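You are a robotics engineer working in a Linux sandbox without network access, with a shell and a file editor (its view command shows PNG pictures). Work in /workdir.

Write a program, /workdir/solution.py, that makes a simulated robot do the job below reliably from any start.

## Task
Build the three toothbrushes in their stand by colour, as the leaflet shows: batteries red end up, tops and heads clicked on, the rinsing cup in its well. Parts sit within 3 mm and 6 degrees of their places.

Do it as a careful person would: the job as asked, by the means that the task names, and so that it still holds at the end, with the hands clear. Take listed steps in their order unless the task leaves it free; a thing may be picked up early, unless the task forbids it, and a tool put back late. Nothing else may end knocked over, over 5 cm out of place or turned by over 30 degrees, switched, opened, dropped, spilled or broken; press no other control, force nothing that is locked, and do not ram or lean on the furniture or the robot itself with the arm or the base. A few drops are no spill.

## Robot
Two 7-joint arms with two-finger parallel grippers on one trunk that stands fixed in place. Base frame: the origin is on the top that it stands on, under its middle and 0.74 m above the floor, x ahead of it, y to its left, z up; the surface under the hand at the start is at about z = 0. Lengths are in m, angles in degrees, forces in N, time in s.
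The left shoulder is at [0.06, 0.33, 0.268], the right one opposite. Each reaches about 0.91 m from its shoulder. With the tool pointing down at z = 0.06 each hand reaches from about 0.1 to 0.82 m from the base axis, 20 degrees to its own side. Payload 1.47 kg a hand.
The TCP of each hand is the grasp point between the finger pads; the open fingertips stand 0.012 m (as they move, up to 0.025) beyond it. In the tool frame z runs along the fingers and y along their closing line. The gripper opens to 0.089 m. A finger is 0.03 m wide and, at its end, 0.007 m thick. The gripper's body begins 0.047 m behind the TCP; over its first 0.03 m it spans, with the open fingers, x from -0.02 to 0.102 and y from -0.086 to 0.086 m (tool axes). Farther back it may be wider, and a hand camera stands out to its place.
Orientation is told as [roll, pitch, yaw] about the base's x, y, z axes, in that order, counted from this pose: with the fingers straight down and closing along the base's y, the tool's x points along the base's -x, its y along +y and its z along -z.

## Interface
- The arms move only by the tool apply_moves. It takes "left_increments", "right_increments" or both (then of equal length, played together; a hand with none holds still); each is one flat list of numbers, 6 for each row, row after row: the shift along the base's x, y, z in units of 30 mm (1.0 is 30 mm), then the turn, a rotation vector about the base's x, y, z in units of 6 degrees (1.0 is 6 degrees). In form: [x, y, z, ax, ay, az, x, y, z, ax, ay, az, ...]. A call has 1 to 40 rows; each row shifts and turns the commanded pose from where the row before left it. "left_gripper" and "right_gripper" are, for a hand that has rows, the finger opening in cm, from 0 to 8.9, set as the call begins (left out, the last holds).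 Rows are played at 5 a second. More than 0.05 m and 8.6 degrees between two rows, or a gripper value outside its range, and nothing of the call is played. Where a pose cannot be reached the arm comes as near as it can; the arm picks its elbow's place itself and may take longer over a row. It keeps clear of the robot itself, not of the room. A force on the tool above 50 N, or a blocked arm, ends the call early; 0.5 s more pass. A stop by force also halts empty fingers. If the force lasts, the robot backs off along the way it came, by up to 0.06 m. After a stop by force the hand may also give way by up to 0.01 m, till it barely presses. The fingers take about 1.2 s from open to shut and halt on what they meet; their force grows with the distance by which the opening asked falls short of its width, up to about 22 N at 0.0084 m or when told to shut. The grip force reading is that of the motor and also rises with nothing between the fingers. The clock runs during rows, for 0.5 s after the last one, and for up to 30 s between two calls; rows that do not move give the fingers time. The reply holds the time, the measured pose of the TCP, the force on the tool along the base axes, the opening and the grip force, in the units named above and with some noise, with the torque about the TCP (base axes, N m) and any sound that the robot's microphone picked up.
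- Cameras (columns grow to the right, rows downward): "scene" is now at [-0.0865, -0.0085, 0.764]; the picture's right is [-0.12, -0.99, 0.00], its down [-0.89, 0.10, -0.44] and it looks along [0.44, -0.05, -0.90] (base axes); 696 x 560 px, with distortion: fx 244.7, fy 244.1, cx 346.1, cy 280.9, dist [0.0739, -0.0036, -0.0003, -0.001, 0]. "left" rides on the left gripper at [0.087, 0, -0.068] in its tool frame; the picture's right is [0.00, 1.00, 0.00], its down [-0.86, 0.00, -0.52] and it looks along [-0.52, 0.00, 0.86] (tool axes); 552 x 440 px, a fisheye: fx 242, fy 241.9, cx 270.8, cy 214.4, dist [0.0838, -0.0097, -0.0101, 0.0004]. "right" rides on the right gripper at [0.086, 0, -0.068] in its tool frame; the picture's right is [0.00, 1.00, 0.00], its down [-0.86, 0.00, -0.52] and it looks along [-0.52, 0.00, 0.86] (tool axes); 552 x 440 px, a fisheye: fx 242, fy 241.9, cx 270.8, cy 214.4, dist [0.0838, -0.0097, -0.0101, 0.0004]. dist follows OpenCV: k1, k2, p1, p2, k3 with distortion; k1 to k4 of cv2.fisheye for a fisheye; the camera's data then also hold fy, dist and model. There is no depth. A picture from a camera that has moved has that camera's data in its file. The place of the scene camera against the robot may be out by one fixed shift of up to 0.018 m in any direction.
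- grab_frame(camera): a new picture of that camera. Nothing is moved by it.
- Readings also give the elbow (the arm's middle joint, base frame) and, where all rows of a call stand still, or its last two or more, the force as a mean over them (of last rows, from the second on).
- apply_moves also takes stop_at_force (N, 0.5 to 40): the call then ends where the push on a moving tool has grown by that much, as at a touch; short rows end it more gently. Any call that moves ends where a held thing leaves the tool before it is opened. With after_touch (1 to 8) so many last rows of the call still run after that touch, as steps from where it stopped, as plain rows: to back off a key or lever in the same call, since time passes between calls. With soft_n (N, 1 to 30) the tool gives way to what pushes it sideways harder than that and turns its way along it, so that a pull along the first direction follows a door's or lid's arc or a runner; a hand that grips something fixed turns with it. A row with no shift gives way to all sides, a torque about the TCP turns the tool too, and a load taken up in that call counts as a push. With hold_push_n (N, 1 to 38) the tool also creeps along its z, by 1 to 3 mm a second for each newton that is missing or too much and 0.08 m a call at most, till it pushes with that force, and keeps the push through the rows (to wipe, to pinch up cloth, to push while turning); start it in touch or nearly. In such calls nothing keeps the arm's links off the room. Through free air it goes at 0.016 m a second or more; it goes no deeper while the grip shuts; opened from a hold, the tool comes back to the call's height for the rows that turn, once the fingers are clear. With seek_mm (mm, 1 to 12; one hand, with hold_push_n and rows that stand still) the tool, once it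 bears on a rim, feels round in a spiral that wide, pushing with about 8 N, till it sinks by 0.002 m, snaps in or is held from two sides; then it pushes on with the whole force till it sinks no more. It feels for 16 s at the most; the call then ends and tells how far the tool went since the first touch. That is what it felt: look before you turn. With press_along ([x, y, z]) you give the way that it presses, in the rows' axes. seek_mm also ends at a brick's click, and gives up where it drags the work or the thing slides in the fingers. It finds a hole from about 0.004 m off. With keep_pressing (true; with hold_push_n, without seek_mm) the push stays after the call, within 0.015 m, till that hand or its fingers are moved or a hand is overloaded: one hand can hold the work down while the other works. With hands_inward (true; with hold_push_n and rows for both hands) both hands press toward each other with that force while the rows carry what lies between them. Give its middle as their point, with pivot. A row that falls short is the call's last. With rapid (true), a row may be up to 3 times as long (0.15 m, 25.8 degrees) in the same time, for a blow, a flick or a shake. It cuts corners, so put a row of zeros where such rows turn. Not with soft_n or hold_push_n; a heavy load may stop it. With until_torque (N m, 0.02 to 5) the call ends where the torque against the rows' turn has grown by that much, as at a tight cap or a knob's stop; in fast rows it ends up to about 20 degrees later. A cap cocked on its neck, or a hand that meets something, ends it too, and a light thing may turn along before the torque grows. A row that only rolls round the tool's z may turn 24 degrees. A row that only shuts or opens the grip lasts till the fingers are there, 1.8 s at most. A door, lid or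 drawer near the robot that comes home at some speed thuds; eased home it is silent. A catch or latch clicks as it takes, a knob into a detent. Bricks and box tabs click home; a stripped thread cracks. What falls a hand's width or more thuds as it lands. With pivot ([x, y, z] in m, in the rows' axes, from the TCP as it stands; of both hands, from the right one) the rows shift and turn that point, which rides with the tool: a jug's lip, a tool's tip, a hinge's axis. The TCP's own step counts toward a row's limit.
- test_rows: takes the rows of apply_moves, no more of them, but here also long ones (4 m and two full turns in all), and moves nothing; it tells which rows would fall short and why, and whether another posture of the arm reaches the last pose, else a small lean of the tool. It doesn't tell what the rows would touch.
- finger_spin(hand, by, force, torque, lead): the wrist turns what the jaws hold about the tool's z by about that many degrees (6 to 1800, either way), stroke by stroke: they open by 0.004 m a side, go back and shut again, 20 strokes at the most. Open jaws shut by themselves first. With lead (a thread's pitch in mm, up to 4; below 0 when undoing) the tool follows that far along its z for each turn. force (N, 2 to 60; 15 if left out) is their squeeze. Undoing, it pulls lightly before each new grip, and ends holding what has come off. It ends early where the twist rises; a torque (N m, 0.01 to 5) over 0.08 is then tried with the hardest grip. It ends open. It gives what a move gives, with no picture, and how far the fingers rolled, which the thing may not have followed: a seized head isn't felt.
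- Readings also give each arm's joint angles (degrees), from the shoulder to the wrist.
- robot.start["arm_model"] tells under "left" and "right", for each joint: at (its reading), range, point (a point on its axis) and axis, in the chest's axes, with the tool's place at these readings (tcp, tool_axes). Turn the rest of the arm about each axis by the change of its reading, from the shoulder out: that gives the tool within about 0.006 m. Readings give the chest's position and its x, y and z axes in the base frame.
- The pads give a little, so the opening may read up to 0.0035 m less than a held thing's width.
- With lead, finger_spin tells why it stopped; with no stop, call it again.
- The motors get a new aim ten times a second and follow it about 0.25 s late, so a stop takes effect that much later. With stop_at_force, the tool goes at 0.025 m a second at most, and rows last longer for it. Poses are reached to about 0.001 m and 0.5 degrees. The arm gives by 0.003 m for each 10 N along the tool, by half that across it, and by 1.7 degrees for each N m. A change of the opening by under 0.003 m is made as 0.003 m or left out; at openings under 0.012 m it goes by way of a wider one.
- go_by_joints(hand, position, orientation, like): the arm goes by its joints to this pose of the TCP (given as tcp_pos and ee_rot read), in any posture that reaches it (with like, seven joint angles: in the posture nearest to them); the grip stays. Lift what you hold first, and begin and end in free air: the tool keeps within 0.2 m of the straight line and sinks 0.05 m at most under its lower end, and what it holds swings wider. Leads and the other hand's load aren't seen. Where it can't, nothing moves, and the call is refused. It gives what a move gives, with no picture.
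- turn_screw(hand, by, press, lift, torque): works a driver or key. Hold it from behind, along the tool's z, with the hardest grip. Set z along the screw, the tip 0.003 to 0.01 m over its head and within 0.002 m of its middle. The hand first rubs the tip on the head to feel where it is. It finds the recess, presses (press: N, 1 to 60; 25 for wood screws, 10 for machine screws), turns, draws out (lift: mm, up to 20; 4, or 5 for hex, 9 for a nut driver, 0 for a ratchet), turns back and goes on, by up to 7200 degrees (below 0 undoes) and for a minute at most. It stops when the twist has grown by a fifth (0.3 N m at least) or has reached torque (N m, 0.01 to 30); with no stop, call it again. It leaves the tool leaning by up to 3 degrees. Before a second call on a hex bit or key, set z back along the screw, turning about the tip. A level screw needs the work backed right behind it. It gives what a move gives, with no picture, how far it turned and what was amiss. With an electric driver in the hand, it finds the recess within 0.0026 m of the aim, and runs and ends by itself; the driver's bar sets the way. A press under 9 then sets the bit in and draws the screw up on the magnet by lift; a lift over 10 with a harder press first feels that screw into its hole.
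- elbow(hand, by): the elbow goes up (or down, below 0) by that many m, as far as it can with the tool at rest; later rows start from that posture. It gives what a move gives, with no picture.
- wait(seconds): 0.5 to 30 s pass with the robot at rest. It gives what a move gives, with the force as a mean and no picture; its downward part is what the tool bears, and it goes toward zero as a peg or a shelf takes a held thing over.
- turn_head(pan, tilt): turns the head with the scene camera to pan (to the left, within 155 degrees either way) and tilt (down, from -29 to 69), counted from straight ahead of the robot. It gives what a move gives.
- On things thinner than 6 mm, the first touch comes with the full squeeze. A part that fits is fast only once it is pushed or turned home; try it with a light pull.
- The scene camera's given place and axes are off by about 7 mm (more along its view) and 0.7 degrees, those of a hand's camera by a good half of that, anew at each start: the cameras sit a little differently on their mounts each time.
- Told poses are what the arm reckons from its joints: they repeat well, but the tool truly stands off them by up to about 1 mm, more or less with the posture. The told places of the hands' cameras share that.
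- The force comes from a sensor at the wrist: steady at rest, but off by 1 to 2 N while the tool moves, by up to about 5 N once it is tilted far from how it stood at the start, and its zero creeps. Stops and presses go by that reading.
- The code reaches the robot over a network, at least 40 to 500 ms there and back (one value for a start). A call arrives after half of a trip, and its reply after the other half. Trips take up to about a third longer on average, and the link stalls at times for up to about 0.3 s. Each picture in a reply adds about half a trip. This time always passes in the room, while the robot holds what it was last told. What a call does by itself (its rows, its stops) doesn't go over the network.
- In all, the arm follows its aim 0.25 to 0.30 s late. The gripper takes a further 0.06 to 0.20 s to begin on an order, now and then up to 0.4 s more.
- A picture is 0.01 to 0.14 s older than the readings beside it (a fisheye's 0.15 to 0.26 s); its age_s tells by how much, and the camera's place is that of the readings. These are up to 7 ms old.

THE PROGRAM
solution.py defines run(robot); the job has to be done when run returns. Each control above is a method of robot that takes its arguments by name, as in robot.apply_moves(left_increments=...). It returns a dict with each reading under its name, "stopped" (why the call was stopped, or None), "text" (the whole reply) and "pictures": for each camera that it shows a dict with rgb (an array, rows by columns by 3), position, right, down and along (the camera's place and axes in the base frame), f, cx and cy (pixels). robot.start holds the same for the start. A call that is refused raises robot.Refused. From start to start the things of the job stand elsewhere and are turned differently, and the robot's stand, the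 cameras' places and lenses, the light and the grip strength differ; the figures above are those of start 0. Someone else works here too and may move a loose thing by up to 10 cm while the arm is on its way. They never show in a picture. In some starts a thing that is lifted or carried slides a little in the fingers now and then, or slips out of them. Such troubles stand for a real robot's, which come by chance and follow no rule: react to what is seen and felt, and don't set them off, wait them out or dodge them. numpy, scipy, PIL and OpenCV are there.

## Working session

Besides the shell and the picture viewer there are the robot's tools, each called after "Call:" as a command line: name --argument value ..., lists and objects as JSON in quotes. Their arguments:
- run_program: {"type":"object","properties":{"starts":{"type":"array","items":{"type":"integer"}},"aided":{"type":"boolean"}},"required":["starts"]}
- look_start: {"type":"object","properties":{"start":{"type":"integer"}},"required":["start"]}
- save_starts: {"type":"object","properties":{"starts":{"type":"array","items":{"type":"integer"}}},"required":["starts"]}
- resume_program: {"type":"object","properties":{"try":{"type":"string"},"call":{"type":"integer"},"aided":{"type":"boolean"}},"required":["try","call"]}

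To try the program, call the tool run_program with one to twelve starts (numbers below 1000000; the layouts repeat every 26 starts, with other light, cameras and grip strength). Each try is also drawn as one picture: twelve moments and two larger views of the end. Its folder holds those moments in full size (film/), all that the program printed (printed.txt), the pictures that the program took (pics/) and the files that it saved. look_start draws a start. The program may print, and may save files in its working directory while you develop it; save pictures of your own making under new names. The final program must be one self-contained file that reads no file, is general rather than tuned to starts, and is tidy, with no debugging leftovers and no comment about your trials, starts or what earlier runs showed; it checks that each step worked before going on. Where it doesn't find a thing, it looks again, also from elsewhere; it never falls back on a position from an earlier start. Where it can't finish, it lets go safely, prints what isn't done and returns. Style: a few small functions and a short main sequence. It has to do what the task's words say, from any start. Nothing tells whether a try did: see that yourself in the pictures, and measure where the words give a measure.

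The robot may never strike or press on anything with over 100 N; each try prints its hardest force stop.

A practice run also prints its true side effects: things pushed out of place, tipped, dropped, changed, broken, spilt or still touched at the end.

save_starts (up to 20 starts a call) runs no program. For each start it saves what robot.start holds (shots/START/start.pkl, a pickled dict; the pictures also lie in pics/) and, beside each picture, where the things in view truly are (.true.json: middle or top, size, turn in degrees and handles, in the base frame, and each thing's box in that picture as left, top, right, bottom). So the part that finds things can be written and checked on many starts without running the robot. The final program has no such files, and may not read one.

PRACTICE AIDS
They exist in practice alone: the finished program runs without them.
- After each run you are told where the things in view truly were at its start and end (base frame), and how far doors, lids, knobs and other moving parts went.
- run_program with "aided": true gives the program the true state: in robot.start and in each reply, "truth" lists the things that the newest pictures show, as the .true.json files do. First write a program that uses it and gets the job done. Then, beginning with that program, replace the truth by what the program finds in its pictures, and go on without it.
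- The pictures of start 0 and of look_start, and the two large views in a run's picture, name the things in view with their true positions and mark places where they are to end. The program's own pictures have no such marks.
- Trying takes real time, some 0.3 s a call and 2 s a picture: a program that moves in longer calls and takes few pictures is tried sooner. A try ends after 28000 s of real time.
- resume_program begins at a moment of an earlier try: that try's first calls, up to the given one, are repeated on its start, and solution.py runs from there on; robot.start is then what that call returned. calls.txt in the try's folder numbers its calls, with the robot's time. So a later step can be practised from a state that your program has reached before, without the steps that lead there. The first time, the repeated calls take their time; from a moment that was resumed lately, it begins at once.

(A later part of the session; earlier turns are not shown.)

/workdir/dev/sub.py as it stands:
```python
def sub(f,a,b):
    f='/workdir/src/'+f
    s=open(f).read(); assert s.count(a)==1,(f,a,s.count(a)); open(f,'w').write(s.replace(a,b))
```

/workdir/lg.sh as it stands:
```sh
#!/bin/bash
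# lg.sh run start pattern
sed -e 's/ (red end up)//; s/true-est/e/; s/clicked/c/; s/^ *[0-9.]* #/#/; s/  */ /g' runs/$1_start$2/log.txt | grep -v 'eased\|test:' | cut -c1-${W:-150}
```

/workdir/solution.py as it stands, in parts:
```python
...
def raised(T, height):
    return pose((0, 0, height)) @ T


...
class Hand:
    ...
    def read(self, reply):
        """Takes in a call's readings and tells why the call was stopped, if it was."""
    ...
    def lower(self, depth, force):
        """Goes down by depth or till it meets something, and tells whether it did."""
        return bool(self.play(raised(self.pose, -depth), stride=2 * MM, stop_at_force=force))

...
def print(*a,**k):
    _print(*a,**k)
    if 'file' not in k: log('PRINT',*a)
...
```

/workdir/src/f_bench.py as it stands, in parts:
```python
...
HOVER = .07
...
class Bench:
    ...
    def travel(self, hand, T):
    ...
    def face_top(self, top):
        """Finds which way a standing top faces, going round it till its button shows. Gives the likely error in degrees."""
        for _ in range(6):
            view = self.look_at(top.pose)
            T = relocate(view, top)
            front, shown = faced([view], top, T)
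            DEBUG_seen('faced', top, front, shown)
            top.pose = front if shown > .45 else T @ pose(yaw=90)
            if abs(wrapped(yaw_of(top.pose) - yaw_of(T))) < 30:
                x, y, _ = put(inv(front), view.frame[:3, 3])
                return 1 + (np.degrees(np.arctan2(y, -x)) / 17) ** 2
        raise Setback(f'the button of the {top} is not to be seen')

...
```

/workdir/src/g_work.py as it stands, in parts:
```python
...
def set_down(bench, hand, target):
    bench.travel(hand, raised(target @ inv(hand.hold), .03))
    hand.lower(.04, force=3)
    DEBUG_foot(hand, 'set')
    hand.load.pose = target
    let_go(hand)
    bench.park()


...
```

```bash
cd /workdir && cat src/c_see.py src/d_find.py
```

```text
# ---------------------------------------------------------------- seeing

TABLE_RGB = np.array([.59, .50, .37], np.float32)
HUES = {'blue': (195, 250, .12), 'green': (72, 160, .22), 'pink': (325, 374, .27), 'red': (356, 378, .58),
        'yellow': (37, 58, .66), 'wood': (18, 33, .5)}      # hue from, hue to, least saturation
CELL = 3 * MM
GRID = np.stack(np.meshgrid(np.arange(0, .72, CELL), np.arange(-.63, .63, CELL), [0], indexing='ij'), -1)[:, :, 0]


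def sample(image, pixels):
    flat = pixels.reshape(len(pixels), -1, 2).astype(np.float32)
    return cv2.remap(image, flat, None, cv2.INTER_LINEAR).reshape(pixels.shape[:-1] + image.shape[2:])


class View:
    """A hand camera's picture, colour-balanced on the table. mount is that camera's measured error of place."""

    def __init__(self, picture, mount):
        self.picture, self.mount, self.masks = picture, mount, {}
        self.told = pose(picture['position'])
        self.told[:3, :3] = Rotation.from_matrix(np.c_[picture['right'], picture['down'], picture['along']]).as_matrix()
        rgb = picture['rgb'].astype(np.float32)
        table = sample(rgb, self.pixels(GRID[30:180:4, 20:-20:4])).reshape(-1, 3)
        table = table[table[:, 0] > .5 * np.percentile(table[:, 0], 98)]
        gain = TABLE_RGB / np.median(table, axis=0)
        self.rgb = np.minimum(rgb * gain, 255 * gain.min())     # so that glare stays white
        self.hue, self.saturation, self.value = cv2.split(cv2.cvtColor(cv2.GaussianBlur(self.rgb, (0, 0), .7), cv2.COLOR_RGB2HSV))

    @property
    def frame(self):
        return self.told @ self.mount

    def project(self, rays):
        lens = self.picture
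        side = norm(rays[..., :2], axis=-1) + 1e-12
        angle = np.minimum(np.arctan2(side, rays[..., 2]), 1.45)
        scale = angle * np.polyval([*lens['dist'][::-1], 1], angle ** 2) / side
        return rays[..., :2] * scale[..., None] * [lens['f'], lens['fy']] + [lens['cx'], lens['cy']]

    def pixels(self, points):
        return self.project(put(inv(self.frame), points))

    def mask(self, colour):
        if colour not in self.masks:
            chroma = self.saturation * self.value
            if colour == 'dark':
                mask = (self.value < .27) & (chroma < .075)
            elif colour == 'black':     # a battery's glossy sleeve, which mirrors the table
                around = cv2.medianBlur(np.uint8(np.clip(self.value, 0, 1) * 255), 51) / 255
                mask = (self.mask('dark') > 0) | (self.value < .72 * around) & (self.mask('shiny red') == 0)
            elif colour == 'shiny red':
                mask = self.mask('red') + self.mask('pink') > 0
            elif colour == 'open':      # not hidden by the hand, the lens's rim or a part
                mask = sum(self.mask(other) for other in ('dark', *WELLS)) == 0
                mask[int(self.picture['cy']) + 165:] = False
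            elif colour == 'white':
                mask = (self.saturation < .26) & (self.value > .3)
            else:
                low, high, least = HUES[colour]
                mask = ((self.hue - low) % 360 < high - low) & (self.saturation > least) & (chroma > .03)
            self.masks[colour] = mask.astype(np.float32)
        return self.masks[colour]


def shares(views, points, *colours):
    """Per colour and point, the share of the views with a free sight of the point that show the colour there."""
    hits = seen = 0
    for view in views:
        pixels = view.pixels(points)
        steepness = np.maximum(unit(view.frame[:3, 3] - points)[..., 2], 0) ** 2
        free, *found = (sample(view.mask(colour), pixels) for colour in ('open', *colours))
        hits, seen = hits + steepness * np.array(found), seen + steepness * np.maximum(found, free)
    return hits / np.maximum(seen, .08 * len(views))


def outline(pieces, T):
    """Per convex piece at T (camera axes): the points of its silhouette that others leave free, and the normals there."""
    bodies = [put(T, points) for points, _ in pieces]
    axis = unit(np.concatenate(bodies).mean(0))
    plane = np.linalg.svd(axis[None])[2][1:]
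    plane[1] = np.cross(axis, plane[0])

    def flat(points):
        return points @ plane.T / np.maximum(points @ axis, 1e-3)[:, None]

    rims = [body[cv2.convexHull(flat(body).astype(np.float32) * 1e3, returnPoints=False)[:, 0]] for body in bodies]
    for i, rim in enumerate(rims):
        ahead = np.roll(rim, -1, 0)
        along = np.r_[0, np.cumsum(norm(unit(ahead) - unit(rim), axis=1))]
        count = int(np.clip(along[-1] / .007, 4, 100))
        spots = np.interp(np.linspace(0, along[-1], count, endpoint=False), along, np.arange(len(along)))
        edge, part = spots.astype(int), spots[:, None] % 1
        points, normals = rim[edge] * (1 - part) + ahead[edge] * part, unit(np.cross(ahead[edge], rim[edge]))
        free = np.ones(len(points), bool)
        for j, other in enumerate(rims):
            if j > i or j < i and pieces[j][1] == pieces[i][1]:
                free &= ((unit(points) + .002 * normals) @ np.cross(np.roll(other, -1, 0), other).T > 0).any(1)
        yield points[free], normals[free]


def edges(view, pieces, T, reach, floor):
    """Outline points and normals (camera axes) in free sight, and how many pixels farther out the real edge lies."""
    found, f = [np.zeros((0, 7))], view.picture['f']
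    local = inv(view.frame) @ T
    steps = np.arange(-1, 1.001, 1 / np.ceil(2 * max(2, reach * f / norm(local[:3, 3])) + 4))
    steps *= len(steps) // 2 / 2
    middles = (steps[1:] + steps[:-1]) / 2
    for (points, normals), (_, colour) in zip(outline(pieces, local), pieces):
        if not len(points):
            continue
        pixels = view.project(unit(points)[:, None] + normals[:, None] * steps[:, None] / f)
        inside = sample(view.mask(colour), pixels) > .5
        nearness = np.where(inside[:, :-1] & ~inside[:, 1:] & (abs(middles) < steps[-1] - 2), abs(middles), np.inf)
        window = np.clip(nearness.argmin(1)[:, None] + np.arange(-4, 5), 0, len(middles) - 1)
        change = np.diff(sample(view.rgb, pixels), axis=1)[np.arange(len(points))[:, None], window]
        slope = np.maximum((change * unit(change.sum(1))[:, None]).sum(2), 0) ** 2 + 1e-12
        offset = np.where(np.isfinite(nearness.min(1)), (slope * middles[window]).sum(1) / slope.sum(1), np.inf)
        outside = len(steps) // 2 + 5
        clear = (sample(view.mask('open'), pixels[:, outside]) > .5) | inside[:, outside]
        keep = (clear | np.isfinite(offset)) & (put(view.frame, points)[:, 2] > floor)
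        found.append(np.c_[points, normals, offset][keep])
    found = np.concatenate(found)
    return found[:, :3], found[:, 3:6], found[:, 6]


def on_table(shift=10 * MM, turn=0):
    """Freedoms for fit: likely steps (shift, rotation vector) of a thing that rests on something."""
    return np.diag([shift, shift, 0, 0, 0, np.radians(turn)])


def fit(views, pieces, T, freedoms, floor=-1, reaches=(9, 6, 3, 2), calibrate=False):
    """Moves T until the outline lies on the edges in the views; also gives the share of the outline that does.

    With calibrate, the mount of the camera that took the views is fitted too.
    """
    play = np.diag([4 * MM, 4 * MM, 8 * MM, .005, .005, .005]) * calibrate
    total, match = np.zeros(len(freedoms) + 6), 0
    for reach in reaches:
        rows, offsets, scales = [], [], []
        for view in views:
            points, normals, offset = edges(view, pieces, T, reach * MM, floor)
            scale = view.picture['f'] / norm(points, axis=1)
            outward = normals @ view.frame[:3, :3].T
            by_thing = np.c_[outward, np.cross(put(view.frame, points) - T[:3, 3], outward)] @ freedoms.T
            rows.append(np.c_[by_thing, -np.c_[normals, np.cross(points, normals)] @ play] * scale[:, None])
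            offsets.append(offset)
            scales.append(scale)
        rows, offsets, scales = map(np.concatenate, (rows, offsets, scales))
        hit, step = np.isfinite(offsets), np.zeros(len(total))
        for _ in range(4):
            weighted = rows[hit].T / (1 + ((offsets - rows @ step) / np.maximum(scales * reach * MM / 4, .6))[hit] ** 2)
            step = np.linalg.solve(weighted @ rows[hit] + np.eye(len(step)), weighted @ offsets[hit] - total)
        total += step
        T = moved(T, step[:-6] @ freedoms)
        views[0].mount[:] = views[0].mount @ moved(np.eye(4), step[-6:] @ play)
        match = np.sum(abs(offsets - rows @ step) < np.maximum(1, scales * .8 * MM)) / max(len(offsets), 25)
    return T, match


# ---------------------------------------------------------------- finding

def best_match(layers, yaws):
    """The place and yaw where templates fit maps of the table best. layers: (map, template points, weight)."""
    best, half = (-np.inf, None), 90
    for yaw in yaws:
        total = 0
        for chart, points, weight in layers:
            kernel = np.zeros((2 * half + 1,) * 2, np.float32)
            cells = np.round(put(pose(yaw=yaw), points)[:, :2] / CELL).astype(int) + half
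            np.add.at(kernel, tuple(cells.T), weight / len(points))
            total = total + cv2.filter2D(chart.astype(np.float32), -1, kernel, borderType=cv2.BORDER_CONSTANT)
        if total.max() > best[0]:
            best = total.max(), pose(GRID.reshape(-1, 3)[total.argmax()], yaw)
    return best


def find_box(views, box, colour):
    """The pose of the stand or the block (but for a half turn), or None."""
    chart, = shares(views, GRID + box.max(0) * [0, 0, 1], colour)
    outward = np.sign(box - box.mean(0))
    border = ((box == box.min(0)) | (box == box.max(0)))[:, :2].any(1)
    layers = [(chart, box, 1), (chart, (box - 5 * MM * outward)[border], 1), (chart, (box + 8 * MM * outward)[border], -1)]
    score, T = best_match(layers, range(0, 180, 3))
    return fit(views, [(box, colour)], T, on_table(turn=3))[0] if score > 1 else None


def find_stand(views):
    def ringed(T):
        return sum(shares(views, put(T, .9 * ring + .1 * ring.mean(0)), colour).mean() for ring, colour in RINGS)

    T = find_box(views, STAND, 'white')
    return None if T is None else max(T, T @ pose(STAND.mean(0) * [2, 2, 0], 180), key=ringed)


def find_leaflet(views):
    white, = shares(views, GRID, 'white')
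    foot = lattice(range(4, 60, 8), range(-205, 206, 10), [0])
    front = lattice([-5, -12, -20], range(-205, 206, 10), [0])
    sides = lattice(range(4, 40, 4), [-225, -215, 215, 225], [0])
    score, T = best_match([(white, foot, 1), (white, front, -.7), (white, sides, -.3)], range(-40, 41, 2))
    return T if score > .45 else None


def filled(views, part, poses, size=.5):
    """For each pose, how much of the part's core (its body scaled by size) shows in its colours."""
    parts = []
    for points, colour in part.pieces:
        core = size * points[::max(1, len(points) // 47)] + (1 - size) * points.mean(0)
        parts.append(shares(views, np.array([put(T, core) for T in poses]), colour)[0].mean(1))
    return np.mean(parts, axis=0)


def blobs(chart):
    count, labels, stats, middles = cv2.connectedComponentsWithStats((chart > .6).astype(np.uint8))
    return [GRID[0, 0] + np.r_[middles[i, ::-1], 0] * CELL for i in range(1, count) if stats[i, cv2.CC_STAT_AREA] > 2]


def upright(T):
    return T[2, 2] > .99


def slope_of(T):
    """The heading of a part's axis and its angle from the vertical."""
    return np.degrees([np.arctan2(T[1, 2], T[0, 2]), np.arccos(np.clip(T[2, 2], -1, 1))])


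def sloped_pose(kind, middle, yaw, pitch):
    """A part by the place of its coloured middle and the slope of its axis. A top's button then faces sideways."""
    return pose(middle, yaw, pitch) @ pose((0, 0, -kind.middle), -90)


def lying_pose(kind, place, yaw):
    height, pitch = kind.lying
    return sloped_pose(kind, (*place[:2], height + kind.middle * np.cos(np.radians(pitch))), yaw, pitch)


def refit(views, part, T, reaches=(9, 6, 3, 2)):
    """Fits a resting part near T. The score is 1 if both its edges and its inside show as they should."""
    floor = DECK if T[2, 3] > 5 * MM and upright(T) else -1
    T, match = fit(views, part.pieces, T, on_table(turn=0 if upright(T) else 15), floor, reaches)
    return T, match * min(1, filled(views, part, [T])[0] / .6)


def guesses(views, part, high, low, loose):
    for place in filter(loose, blobs(high)):
        for foot in (0, PEG) if part.kind is HEAD else (0,):
            yield pose(place + [0, 0, foot])
    for place in filter(loose, blobs(low)):
        poses = [lying_pose(part.kind, place, yaw) for yaw in range(0, 360, 15)]
        best = filled(views, part, poses, size=1).argmax()
        yield from (poses[best], poses[best - 12])


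def overlap(a, b):
    axes = [put(T, np.outer(np.linspace(.15, .65, 6), [0, 0, part.kind.length])) for part, T in (a, b)]
    return norm(axes[0][:, None] - axes[1], axis=2).min() < .3 * (a[0].kind.width + b[0].kind.width)


def find_parts(views, parts, loose):
    """Sets the poses of the parts that are found at places that loose() accepts, and None for the others."""
    tints = sorted({part.tint for part in parts})
    high, low = (dict(zip(tints, shares(views, GRID + [0, 0, z * MM], *tints))) for z in (42, 9))
    found = []
    for part in {(part.kind, part.tint): part for part in parts}.values():
        for T in guesses(views, part, high[part.tint], low[part.tint], loose):
            if filled(views, part, [T])[0] > .3:
                found.append((*refit(views, part, T, (13, 9, 6, 3, 2)), part))
    taken = []
    for part in parts:
        part.pose = None
    for T, score, like in sorted(found, key=lambda entry: -entry[1]):
        part = next((p for p in parts if p.pose is None and (p.kind, p.tint) == (like.kind, like.tint)), None)
        if part and score > .35 and not any(overlap((part, T), other) for other in taken):
            taken.append((part, T))
            part.pose = faced(views, part, T)[0] if upright(T) else T


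def find_fallen(views, part, free):
    """The best pose and its score for a part at any height and slope, where free() accepts the points of its axis."""
    kind, chance, best = part.kind, np.random.default_rng(0), (None, 0)
    axis = np.outer(np.linspace(.1, .8, 5), [0, 0, kind.length])
    layers = [GRID + [0, 0, z * MM] for z in (9, 25, 42, 68)]
    for place in blobs(np.max([shares(views, layer, part.tint)[0] * free(layer) for layer in layers], axis=0)):
        cells = lattice(range(-39, 40, 3), range(-39, 40, 3), range(6, 82, 3)) + place
        cells = cells[(shares(views, cells, part.tint)[0] > .75) & free(cells)]
        if len(cells) < 25:
            continue
        tries = np.c_[chance.choice(cells, 900), chance.uniform(0, 360, 900), np.degrees(np.arccos(chance.uniform(-.7, 1, 900)))]
        for spread in (3, 2, 1, 0):
            poses = np.array([sloped_pose(kind, middle, yaw, pitch) for *middle, yaw, pitch in tries])
            score = filled(views, part, poses, size=1) * free(np.array([put(T, axis) for T in poses])).mean(1)
            leaders = tries[np.argsort(-score)[:15]]
            tries = np.repeat(leaders, 20, axis=0) + chance.normal(0, spread, (300, 5)) * [MM, MM, MM, 3, 3]
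        *middle, yaw, pitch = leaders[0]
        for start in (sloped_pose(kind, middle, yaw, pitch), sloped_pose(kind, middle, yaw + 180, 180 - pitch)):
            freedoms = np.r_[np.eye(3, 6) * 10 * MM, np.c_[np.zeros((2, 3)), start[:3, :2].T] * .25]
            T, match = fit(views, part.pieces, start, freedoms, reaches=(9, 6, 4, 3, 2))
            T = sloped_pose(kind, put(T, np.array([0, 0, kind.middle])), *slope_of(T) * [1, not upright(T)])
            score = match * min(1, filled(views, part, [T])[0] / .6)
            if score > best[1] and free(put(T, axis)).all() and norm(T[:3, 3] - start[:3, 3]) < .025:
                best = T, score
    return best


def faced(views, part, T):
    """T turned about its axis so that the button or bristles are where the views show them, and how well they show."""
    if part.kind.mark is None:
        return T, 0
    turns = np.arange(-180, 180, 1.0)
    poses = np.array([T @ pose(yaw=turn) for turn in turns])
    marks = np.array([put(P, part.kind.mark) for P in poses])
    beside = 1.15 * np.ptp(part.kind.mark[:, 2]) * T[:3, 2]
    hits = seen = 0
    for view in views:
        sight = view.frame[:3, 3] - marks.mean(1)
        facing = np.clip((unit(sight) * -poses[:, :3, 0]).sum(1) * 3, 0, 1) / norm(sight, axis=1) ** 2
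        weight = facing * (sample(view.value, view.pixels(marks)) > .05).mean(1)
        pale = 1 - view.mask(part.colour) if part.kind is TOP else view.rgb.min(2) * (view.saturation < .36)
        on, above, below = (sample(pale, view.pixels(marks + shift)).mean(1) for shift in (0, beside, -beside))
        hits, seen = hits + weight * (on - (above + below) / 2), seen + weight
    score = hits / np.maximum(seen, .3 * np.max(seen) + 1e-9)
    peak = np.maximum(score - .6 * score.max(), 0) * (abs(wrapped(turns - turns[score.argmax()])) < 60)
    return T @ pose(yaw=np.angle(peak @ np.exp(1j * np.radians(turns)), deg=True)), score.max()


def crown_faced(view, T):
    """A standing head's pose turned so that a drawing of its crown is most like the view, and how like it that is."""
    middle = put(T, CROWN[1][0].mean(0)[None])
    half = int(17 * MM * view.picture['f'] / norm(middle - view.frame[:3, 3]))
    corner, size = view.pixels(middle)[0].round() - half, (2 * half + 1,) * 2
    rgb = cv2.getRectSubPix(view.rgb, size, tuple(corner + half)).reshape(-1, 3)
    tones = rgb / (rgb.sum(1, keepdims=True) + .05)

    def unlike(guess):
        canvas = np.zeros((*np.multiply(size, 8), 2), np.float32)
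        pieces = [(put(T @ pose(yaw=guess[0]), points), paint) for points, paint in CROWN]
        for points, paint in sorted(pieces, key=lambda piece: -norm(piece[0].mean(0) - view.frame[:3, 3])):
            pixels = (view.pixels(points) - corner - guess[1:]) * 8 + 3.5
            cv2.fillConvexPoly(canvas, cv2.convexHull(np.int32(pixels * 16)), paint, shift=4)
        drawing = cv2.GaussianBlur(cv2.resize(canvas, size, interpolation=cv2.INTER_AREA), (0, 0), .8).reshape(-1, 2)
        drawing = np.c_[drawing, 1 - drawing.sum(1)]
        body, bristles, _ = paints = np.linalg.lstsq(drawing, tones, rcond=None)[0]
        return (drawing @ paints - tones).var(0).sum() / tones.var(0).sum() + (np.ptp(bristles) > .6 * np.ptp(body))

    def refined(start):
        simplex = start + np.r_[np.zeros((1, 3)), np.diag([10, 2, 2])]
        return minimize(unlike, start, method='Nelder-Mead', options={'initial_simplex': simplex, 'xatol': .1, 'fatol': 1})

    shifts = np.linspace(-.3, .3, 5) * half
    starts = sorted(np.array(list(product(range(0, 360, 30), shifts, shifts))), key=unlike)
    best = min(map(refined, starts[:5]), key=lambda result: result.fun)
    return T @ pose(yaw=best.x[0]), 1 - best.fun
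```

```bash
cd /workdir && cat dev/debug.py; cat dev/sub.py; grep -h 'faced.* top' runs/03*/log.txt | head -20
```

```text
# ================= development only
import pickle, time
LOG=open('log.txt','w'); TRUTH={}; NOW={'t':0,'n':0,'pic':0}; RECORD=[]
def log(*a): print(f"{NOW['t']:6.1f} #{NOW['n']}",*a,file=LOG,flush=True)
def f1(v,k=1e3): return '('+' '.join(f'{x*k:.1f}' for x in np.ravel(v))+')'
class Spy:
    def __init__(s,r): s._r=r; s.start=r.start; s.Refused=r.Refused
    def __getattr__(s,name):
        def call(**kw):
            NOW['n']+=1; t0=NOW['t']+min(30,time.process_time()-NOW.get('cpu',0))
            try: r=getattr(s._r,name)(**kw)
            except s.Refused as e: log('REFUSED',name,str(e)[:200]); raise
            NOW['t']=r.get('t',t0); NOW['cpu']=time.process_time()
            if name=='go_by_joints':
                h=kw['hand']+'_joint angles'; extra=r['t']-t0-1.13-.0196*abs(np.subtract(r[h],NOW.get(h,s.start[h]))).max()
                if extra>1.5: log(f'   slow hop {extra:.1f}',NOW.get(h),r[h])
            for h in('left_joint angles','right_joint angles'):
                if h in r: NOW[h]=r[h]
            if r.get('truth'): TRUTH['now']=r['truth']
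            if name=='grab_frame': NOW['pic']=NOW['n']
            if name=='go_by_joints' and abs(np.subtract(r[kw['hand']+'_joint angles'],kw['like'])).max()>35: log('   unlike',np.round(kw['like']),np.round(r[kw['hand']+'_joint angles']))
            if name=='test_rows':
                if 'every row is in reach' not in r['text']: log('   test:',r['text'][:170].replace('\n',' '))
            elif name!='grab_frame':
                odd=[l for l in r['text'].split('\n') if not l.startswith(('left_','right_','chest','head','t:','left joints','right joints','truth'))]
                odd=[l for l in odd if 'by as much as was asked' not in l and not l.startswith(('hardest press','stops so far'))]
                if odd: log('   txt:',' | '.join(odd)[:230])
                for h in('left','right'):
                    J=r[h+'_joint angles']
                    if (r[h+'_elbow'][2]<.33 or abs(J[4])>110 or J[5]<10) and (h+'_increments' in kw) and not NOW.get('odd'): log('   posture',h,r[h+'_elbow'],np.round(J)); NOW['odd']=1
            return r
        return call
NAME={'grip':'brush grip','top':'motor top','head':'brush head','cup':'cup','battery':'battery'}
def true_of(part,T):
    c=put(T,np.array([0,0,part.kind.length/2]))
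    L=[t for t in TRUTH.get('now',[]) if NAME[part.kind.name] in t['name'] and (part.kind in(BATTERY,CUP) or part.colour in t['name'])]
    if not L: return '',None
    t=min(L,key=lambda t:norm(c-t['centre'])); e=np.array(t['centre'])-c
    if part.kind is HEAD: e=e+T[:3,0]*.0025
    y=f" dyaw {wrapped(t['yaw']+90-yaw_of(T)):.0f}" if part.kind.mark is not None and upright(T) else ''
    return f"true-est {f1(e)} tilt {t['tilt']}{y}",e
def DEBUG_plan(part,cost,hand,hold,T):
    NOW['odd']=0
    a,b=part.pose@inv(hold),T@inv(hold)
    log(f'PLAN {part} {hand.side} cost {cost:.1f} from {f1(a[:3,3],1e2)} tw {hand.arm.twist(a):.0f} p {pitch_of(a):.0f} to {f1(b[:3,3],1e2)} tw {hand.arm.twist(b):.0f} p {pitch_of(b):.0f}')
def DEBUG_seen(tag,part,T,score,*more):
    log(f'  {tag} {part} {score:.2f}',*[f'{m:.2f}' for m in more],f1(T[:3,3]),true_of(part,T)[0])
    RECORD.append(dict(tag=tag,pic=NOW['pic'],kind=part.kind.name,colour=part.colour,T=T,score=score,truth=TRUTH.get('now')))
def DEBUG_held(hand,tag,view,T,match):
    s,e=true_of(hand.load,T)
    log(f'  held {match:.2f} o {hand.opening*1e3:.1f} slid {f1((T-hand.held)[:3,3])}',s)
    RECORD.append(dict(tag=tag,pic=NOW['pic'],kind=hand.load.kind.name,colour=hand.load.colour,T=hand.held,hand=hand.pose,hold=hand.hold.copy(),score=match,truth=TRUTH.get('now')))
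def DEBUG_stand(bench,T,score):
    log(f'  stand {score:.2f}',f1((T-bench.stand)[:2,3]),f'{wrapped(yaw_of(T)-yaw_of(bench.stand)):.1f}')
    RECORD.append(dict(tag='stand',pic=NOW['pic'],T=T,T0=bench.stand,score=score,truth=TRUTH.get('now')))
def DEBUG_foot(hand,tag):
    log(f'  {tag} foot {f1(hand.held[:3,3])} Fz {hand.support} o {hand.opening*1e3:.1f}')
_run=run; _Bench=Bench; _print=print; BENCH=[]
def Bench(robot): BENCH.append(_Bench(robot)); return BENCH[-1]
def print(*a,**k):
    _print(*a,**k)
    if 'file' not in k: log('PRINT',*a)
def run(robot):
    t=time.process_time()
    try: _run(Spy(robot))
    finally:
        log('cpu',round(time.process_time()-t)); b=BENCH[-1]
        pickle.dump(dict(record=RECORD,mounts={h.side:h.mount for h in b.hands},stand=b.stand),open('record.pkl','wb'))
def DEBUG_fallen(part,T,score):
    if T is not None: log(f'  fallen {part} {score:.2f} taken {part.pose is T}',f1(T[:3,3]),f1(slope_of(T),1),true_of(part,T)[0])
    if part.pose is not None and part.pose is not T: log(f'  found {part}',f1(part.pose[:3,3]),f1(slope_of(part.pose),1),true_of(part,part.pose)[0])
def DEBUG_slid(hand,g): log(f'  net slide {(hand.hold-g)[2,3]*1e3:.1f}')
def sub(f,a,b):
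    f='/workdir/src/'+f
    s=open(f).read(); assert s.count(a)==1,(f,a,s.count(a)); open(f,'w').write(s.replace(a,b))
 602.2 #374   faced blue top 0.84 (560.6 279.1 0.0) true-est (-1.6 -0.1 0.0) tilt 0 dyaw -1
 655.5 #410   faced blue top 0.97 (154.9 33.2 76.0) true-est (-0.9 1.8 0.0) tilt 0 dyaw -1
 703.0 #439   faced pink top 0.92 (401.7 119.3 0.0) true-est (-2.7 0.7 0.0) tilt 0 dyaw 1
 761.9 #476   faced pink top 0.92 (202.6 -2.7 76.0) true-est (-0.6 1.7 0.0) tilt 0 dyaw -1
 809.3 #505   faced green top 0.63 (240.7 159.9 0.0) true-est (-1.7 1.1 0.0) tilt 0 dyaw -6
 819.5 #514   faced green top 0.88 (239.8 159.7 0.0) true-est (-0.8 1.3 0.0) tilt 0 dyaw 1
 875.5 #551   faced green top 0.93 (250.9 -38.4 76.0) true-est (-0.9 1.4 0.0) tilt 0 dyaw -0
 607.8 #363   faced blue top 0.94 (478.4 359.5 0.0) true-est (1.6 0.5 0.0) tilt 0 dyaw -0
 676.3 #404   faced blue top 0.97 (224.3 -29.0 76.0) true-est (0.7 1.0 0.0) tilt 0 dyaw -0
 721.9 #430   faced pink top 0.92 (318.4 199.5 0.0) true-est (0.6 0.5 0.0) tilt 0 dyaw -1
 783.8 #470   faced pink top 0.92 (283.3 -37.5 76.0) true-est (0.7 1.5 0.0) tilt 0 dyaw -0
 868.0 #517   faced green top 0.84 (398.5 200.2 0.0) true-est (1.5 0.8 0.0) tilt 0 dyaw -1
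 932.1 #557   faced green top 0.95 (342.8 -48.2 76.0) true-est (1.2 1.2 0.0) tilt 0 dyaw -0
 611.5 #331   faced blue top 0.94 (359.6 478.8 0.0) true-est (0.4 2.2 0.0) tilt 0 dyaw 0
 684.6 #372   faced blue top 0.99 (173.8 -15.9 76.0) true-est (-0.8 0.9 0.0) tilt 0 dyaw 1
 728.6 #394   faced blue top 0.95 (174.2 -16.3 76.0) true-est (-1.2 1.3 0.0) tilt 0 dyaw -1
 787.4 #422   faced pink top 0.91 (479.3 118.0 0.0) true-est (0.7 2.0 0.0) tilt 0 dyaw -1
 855.0 #458   faced pink top 0.90 (216.8 22.9 76.0) true-est (0.2 1.1 0.0) tilt 0 dyaw 0
 954.6 #505   faced green top 0.88 (518.7 238.8 0.0) true-est (1.3 1.2 0.0) tilt 0 dyaw 1
1027.2 #545   faced green top 0.93 (262.1 63.3 76.0) true-est (-0.1 1.7 0.0) tilt 0 dyaw 1
```

```bash
cd /workdir && grep -h 'faced.* top' runs/0[23]*/log.txt | awk '{for(i=1;i<=NF;i++) if($i=="top") s=$(i+1); if ($(NF-1)=="dyaw") print s, $NF, ($0 ~ /76.0\)/ ? "built":"table")}' | sort -n | awk '$1<0.62' | tr '\n' ';'; echo; grep -h 'faced.* top' runs/0[23]*/log.txt | wc -l; ./lg.sh 037 75 | grep -n 'faced.*top' 
```

```text
0.00 -148 table;0.01 21 built;0.02 27 table;0.02 42 table;0.03 -125 table;0.04 -109 table;0.04 -122 table;0.04 -94 table;0.04 102 table;0.05 -66 table;0.05 120 table;0.06 -102 built;0.06 -123 table;0.06 168 table;0.07 14 table;0.07 58 table;0.07 71 table;0.07 80 table;0.08 -15 built;0.08 -88 table;0.08 150 table;0.09 -162 table;0.09 -177 table;0.09 16 table;0.10 26 table;0.11 21 table;0.11 3 table;0.13 -169 built;0.16 -100 table;0.23 14 table;0.33 7 table;0.34 -0 built;0.36 0 built;0.46 -2 built;0.48 -1 built;0.49 -1 built;0.49 0 built;0.49 1 table;0.51 3 table;0.52 -0 built;0.55 4 table;0.55 4 table;0.56 5 table;0.59 3 table;
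438
51:#277 faced blue top 0.94 (320.5 319.4 0.0) e (-1.5 0.6 0.0) tilt 0 dyaw 0
62:#318 faced blue top 0.48 (100.4 -153.3 76.0) e (-0.4 -1.7 0.0) tilt 0 dyaw -1
67:#349 faced pink top 0.85 (480.5 81.1 0.0) e (-0.5 -1.1 0.0) tilt 0 dyaw -0
78:#391 faced pink top 0.34 (159.7 -149.9 76.0) e (0.3 -1.1 0.0) tilt 0 dyaw -0
80:#398 faced pink top 0.13 (160.0 -150.9 76.0) e (0.0 -0.1 0.0) tilt 0 dyaw -169
82:#405 faced pink top 0.06 (160.0 -150.5 76.0) e (-0.0 -0.5 0.0) tilt 0 dyaw -102
84:#412 faced pink top 0.01 (161.0 -150.3 76.0) e (-1.0 -0.7 0.0) tilt 0 dyaw 21
86:#419 faced pink top 0.36 (159.8 -150.3 76.0) e (0.2 -0.7 0.0) tilt 0 dyaw 0
88:#426 faced pink top 0.08 (159.9 -150.8 76.0) e (0.1 -0.2 0.0) tilt 0 dyaw -15
94:#466 faced pink top 0.52 (159.9 -150.3 76.0) e (0.1 -0.7 0.0) tilt 0 dyaw -0
100:#504 faced green top 0.94 (200.1 119.0 0.0) e (-1.1 0.0 0.0) tilt 0 dyaw -0
111:#541 faced green top 0.95 (219.8 -146.9 76.0) e (0.2 -0.1 0.0) tilt 0 dyaw 0
```

```bash
cd /workdir && cp -r src src_old5 && cd dev && python3 - <<'EOF'
from sub import sub
sub('g_work.py',"""    bench.travel(hand, raised(target @ inv(hand.hold), .03))
    hand.lower(.04, force=3)
""","""    bench.travel(hand, raised(target @ inv(hand.hold), HOVER))
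    hand.lower(HOVER + .01, force=3)
""")
sub('f_bench.py',"front if shown > .45 else","front if shown > .28 else")
EOF
cd .. && cat > final.sh <<'EOF'
#!/bin/bash
cd /workdir; cat src/*.py | grep -v DEBUG_ > solution.py; python3 -m py_compile solution.py; wc solution.py; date
EOF
chmod +x final.sh && ./final.sh && python3 - <<'EOF'
import ast,sys
src=open('/workdir/solution.py').read()
t=ast.parse(src)
# unused names: module-level defs & locals
names=[n.id for n in ast.walk(t) if isinstance(n,ast.Name) and isinstance(n.ctx,ast.Load)]+[n.attr for n in ast.walk(t) if isinstance(n,ast.Attribute)]
for n in ast.walk(t):
    if isinstance(n,(ast.FunctionDef,ast.ClassDef)) and n.name not in names: print('unused def',n.name)
    if isinstance(n,ast.FunctionDef):
        st={x.id for x in ast.walk(n) if isinstance(x,ast.Name) and isinstance(x.ctx,ast.Store)}|{a.arg for a in n.args.args}
        ld={x.id for x in ast.walk(n) if isinstance(x,ast.Name) and isinstance(x.ctx,ast.Load)}
        if st-ld-{'_','self'}: print('unused local',n.name,st-ld-{'_','self'})
for n in t.body:
    if isinstance(n,ast.Assign):
        for x in ast.walk(n.targets[0]):
            if isinstance(x,ast.Name) and x.id not in names: print('unused const',x.id)
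print(max(map(len,src.split('\n'))))
EOF
```

```text
 1325  8154 64749 solution.py
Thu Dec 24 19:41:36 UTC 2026
unused local blobs {'labels'}
unused def run
unused def __str__
unused def __init__
unused def __init__
unused def __init__
unused def __init__
131
```

```bash
cd /workdir/dev && python3 - <<'EOF'
from sub import sub
sub('d_find.py',"count, labels, stats, middles","count, _, stats, middles")
EOF
cd .. && ./final.sh && grep -n "DEBUG\|truth\|open(" solution.py; ls runs | tail -5
```

```text
 1325  8154 64744 solution.py
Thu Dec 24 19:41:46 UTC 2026
037_start48
037_start72
037_start73
037_start74
037_start75
```

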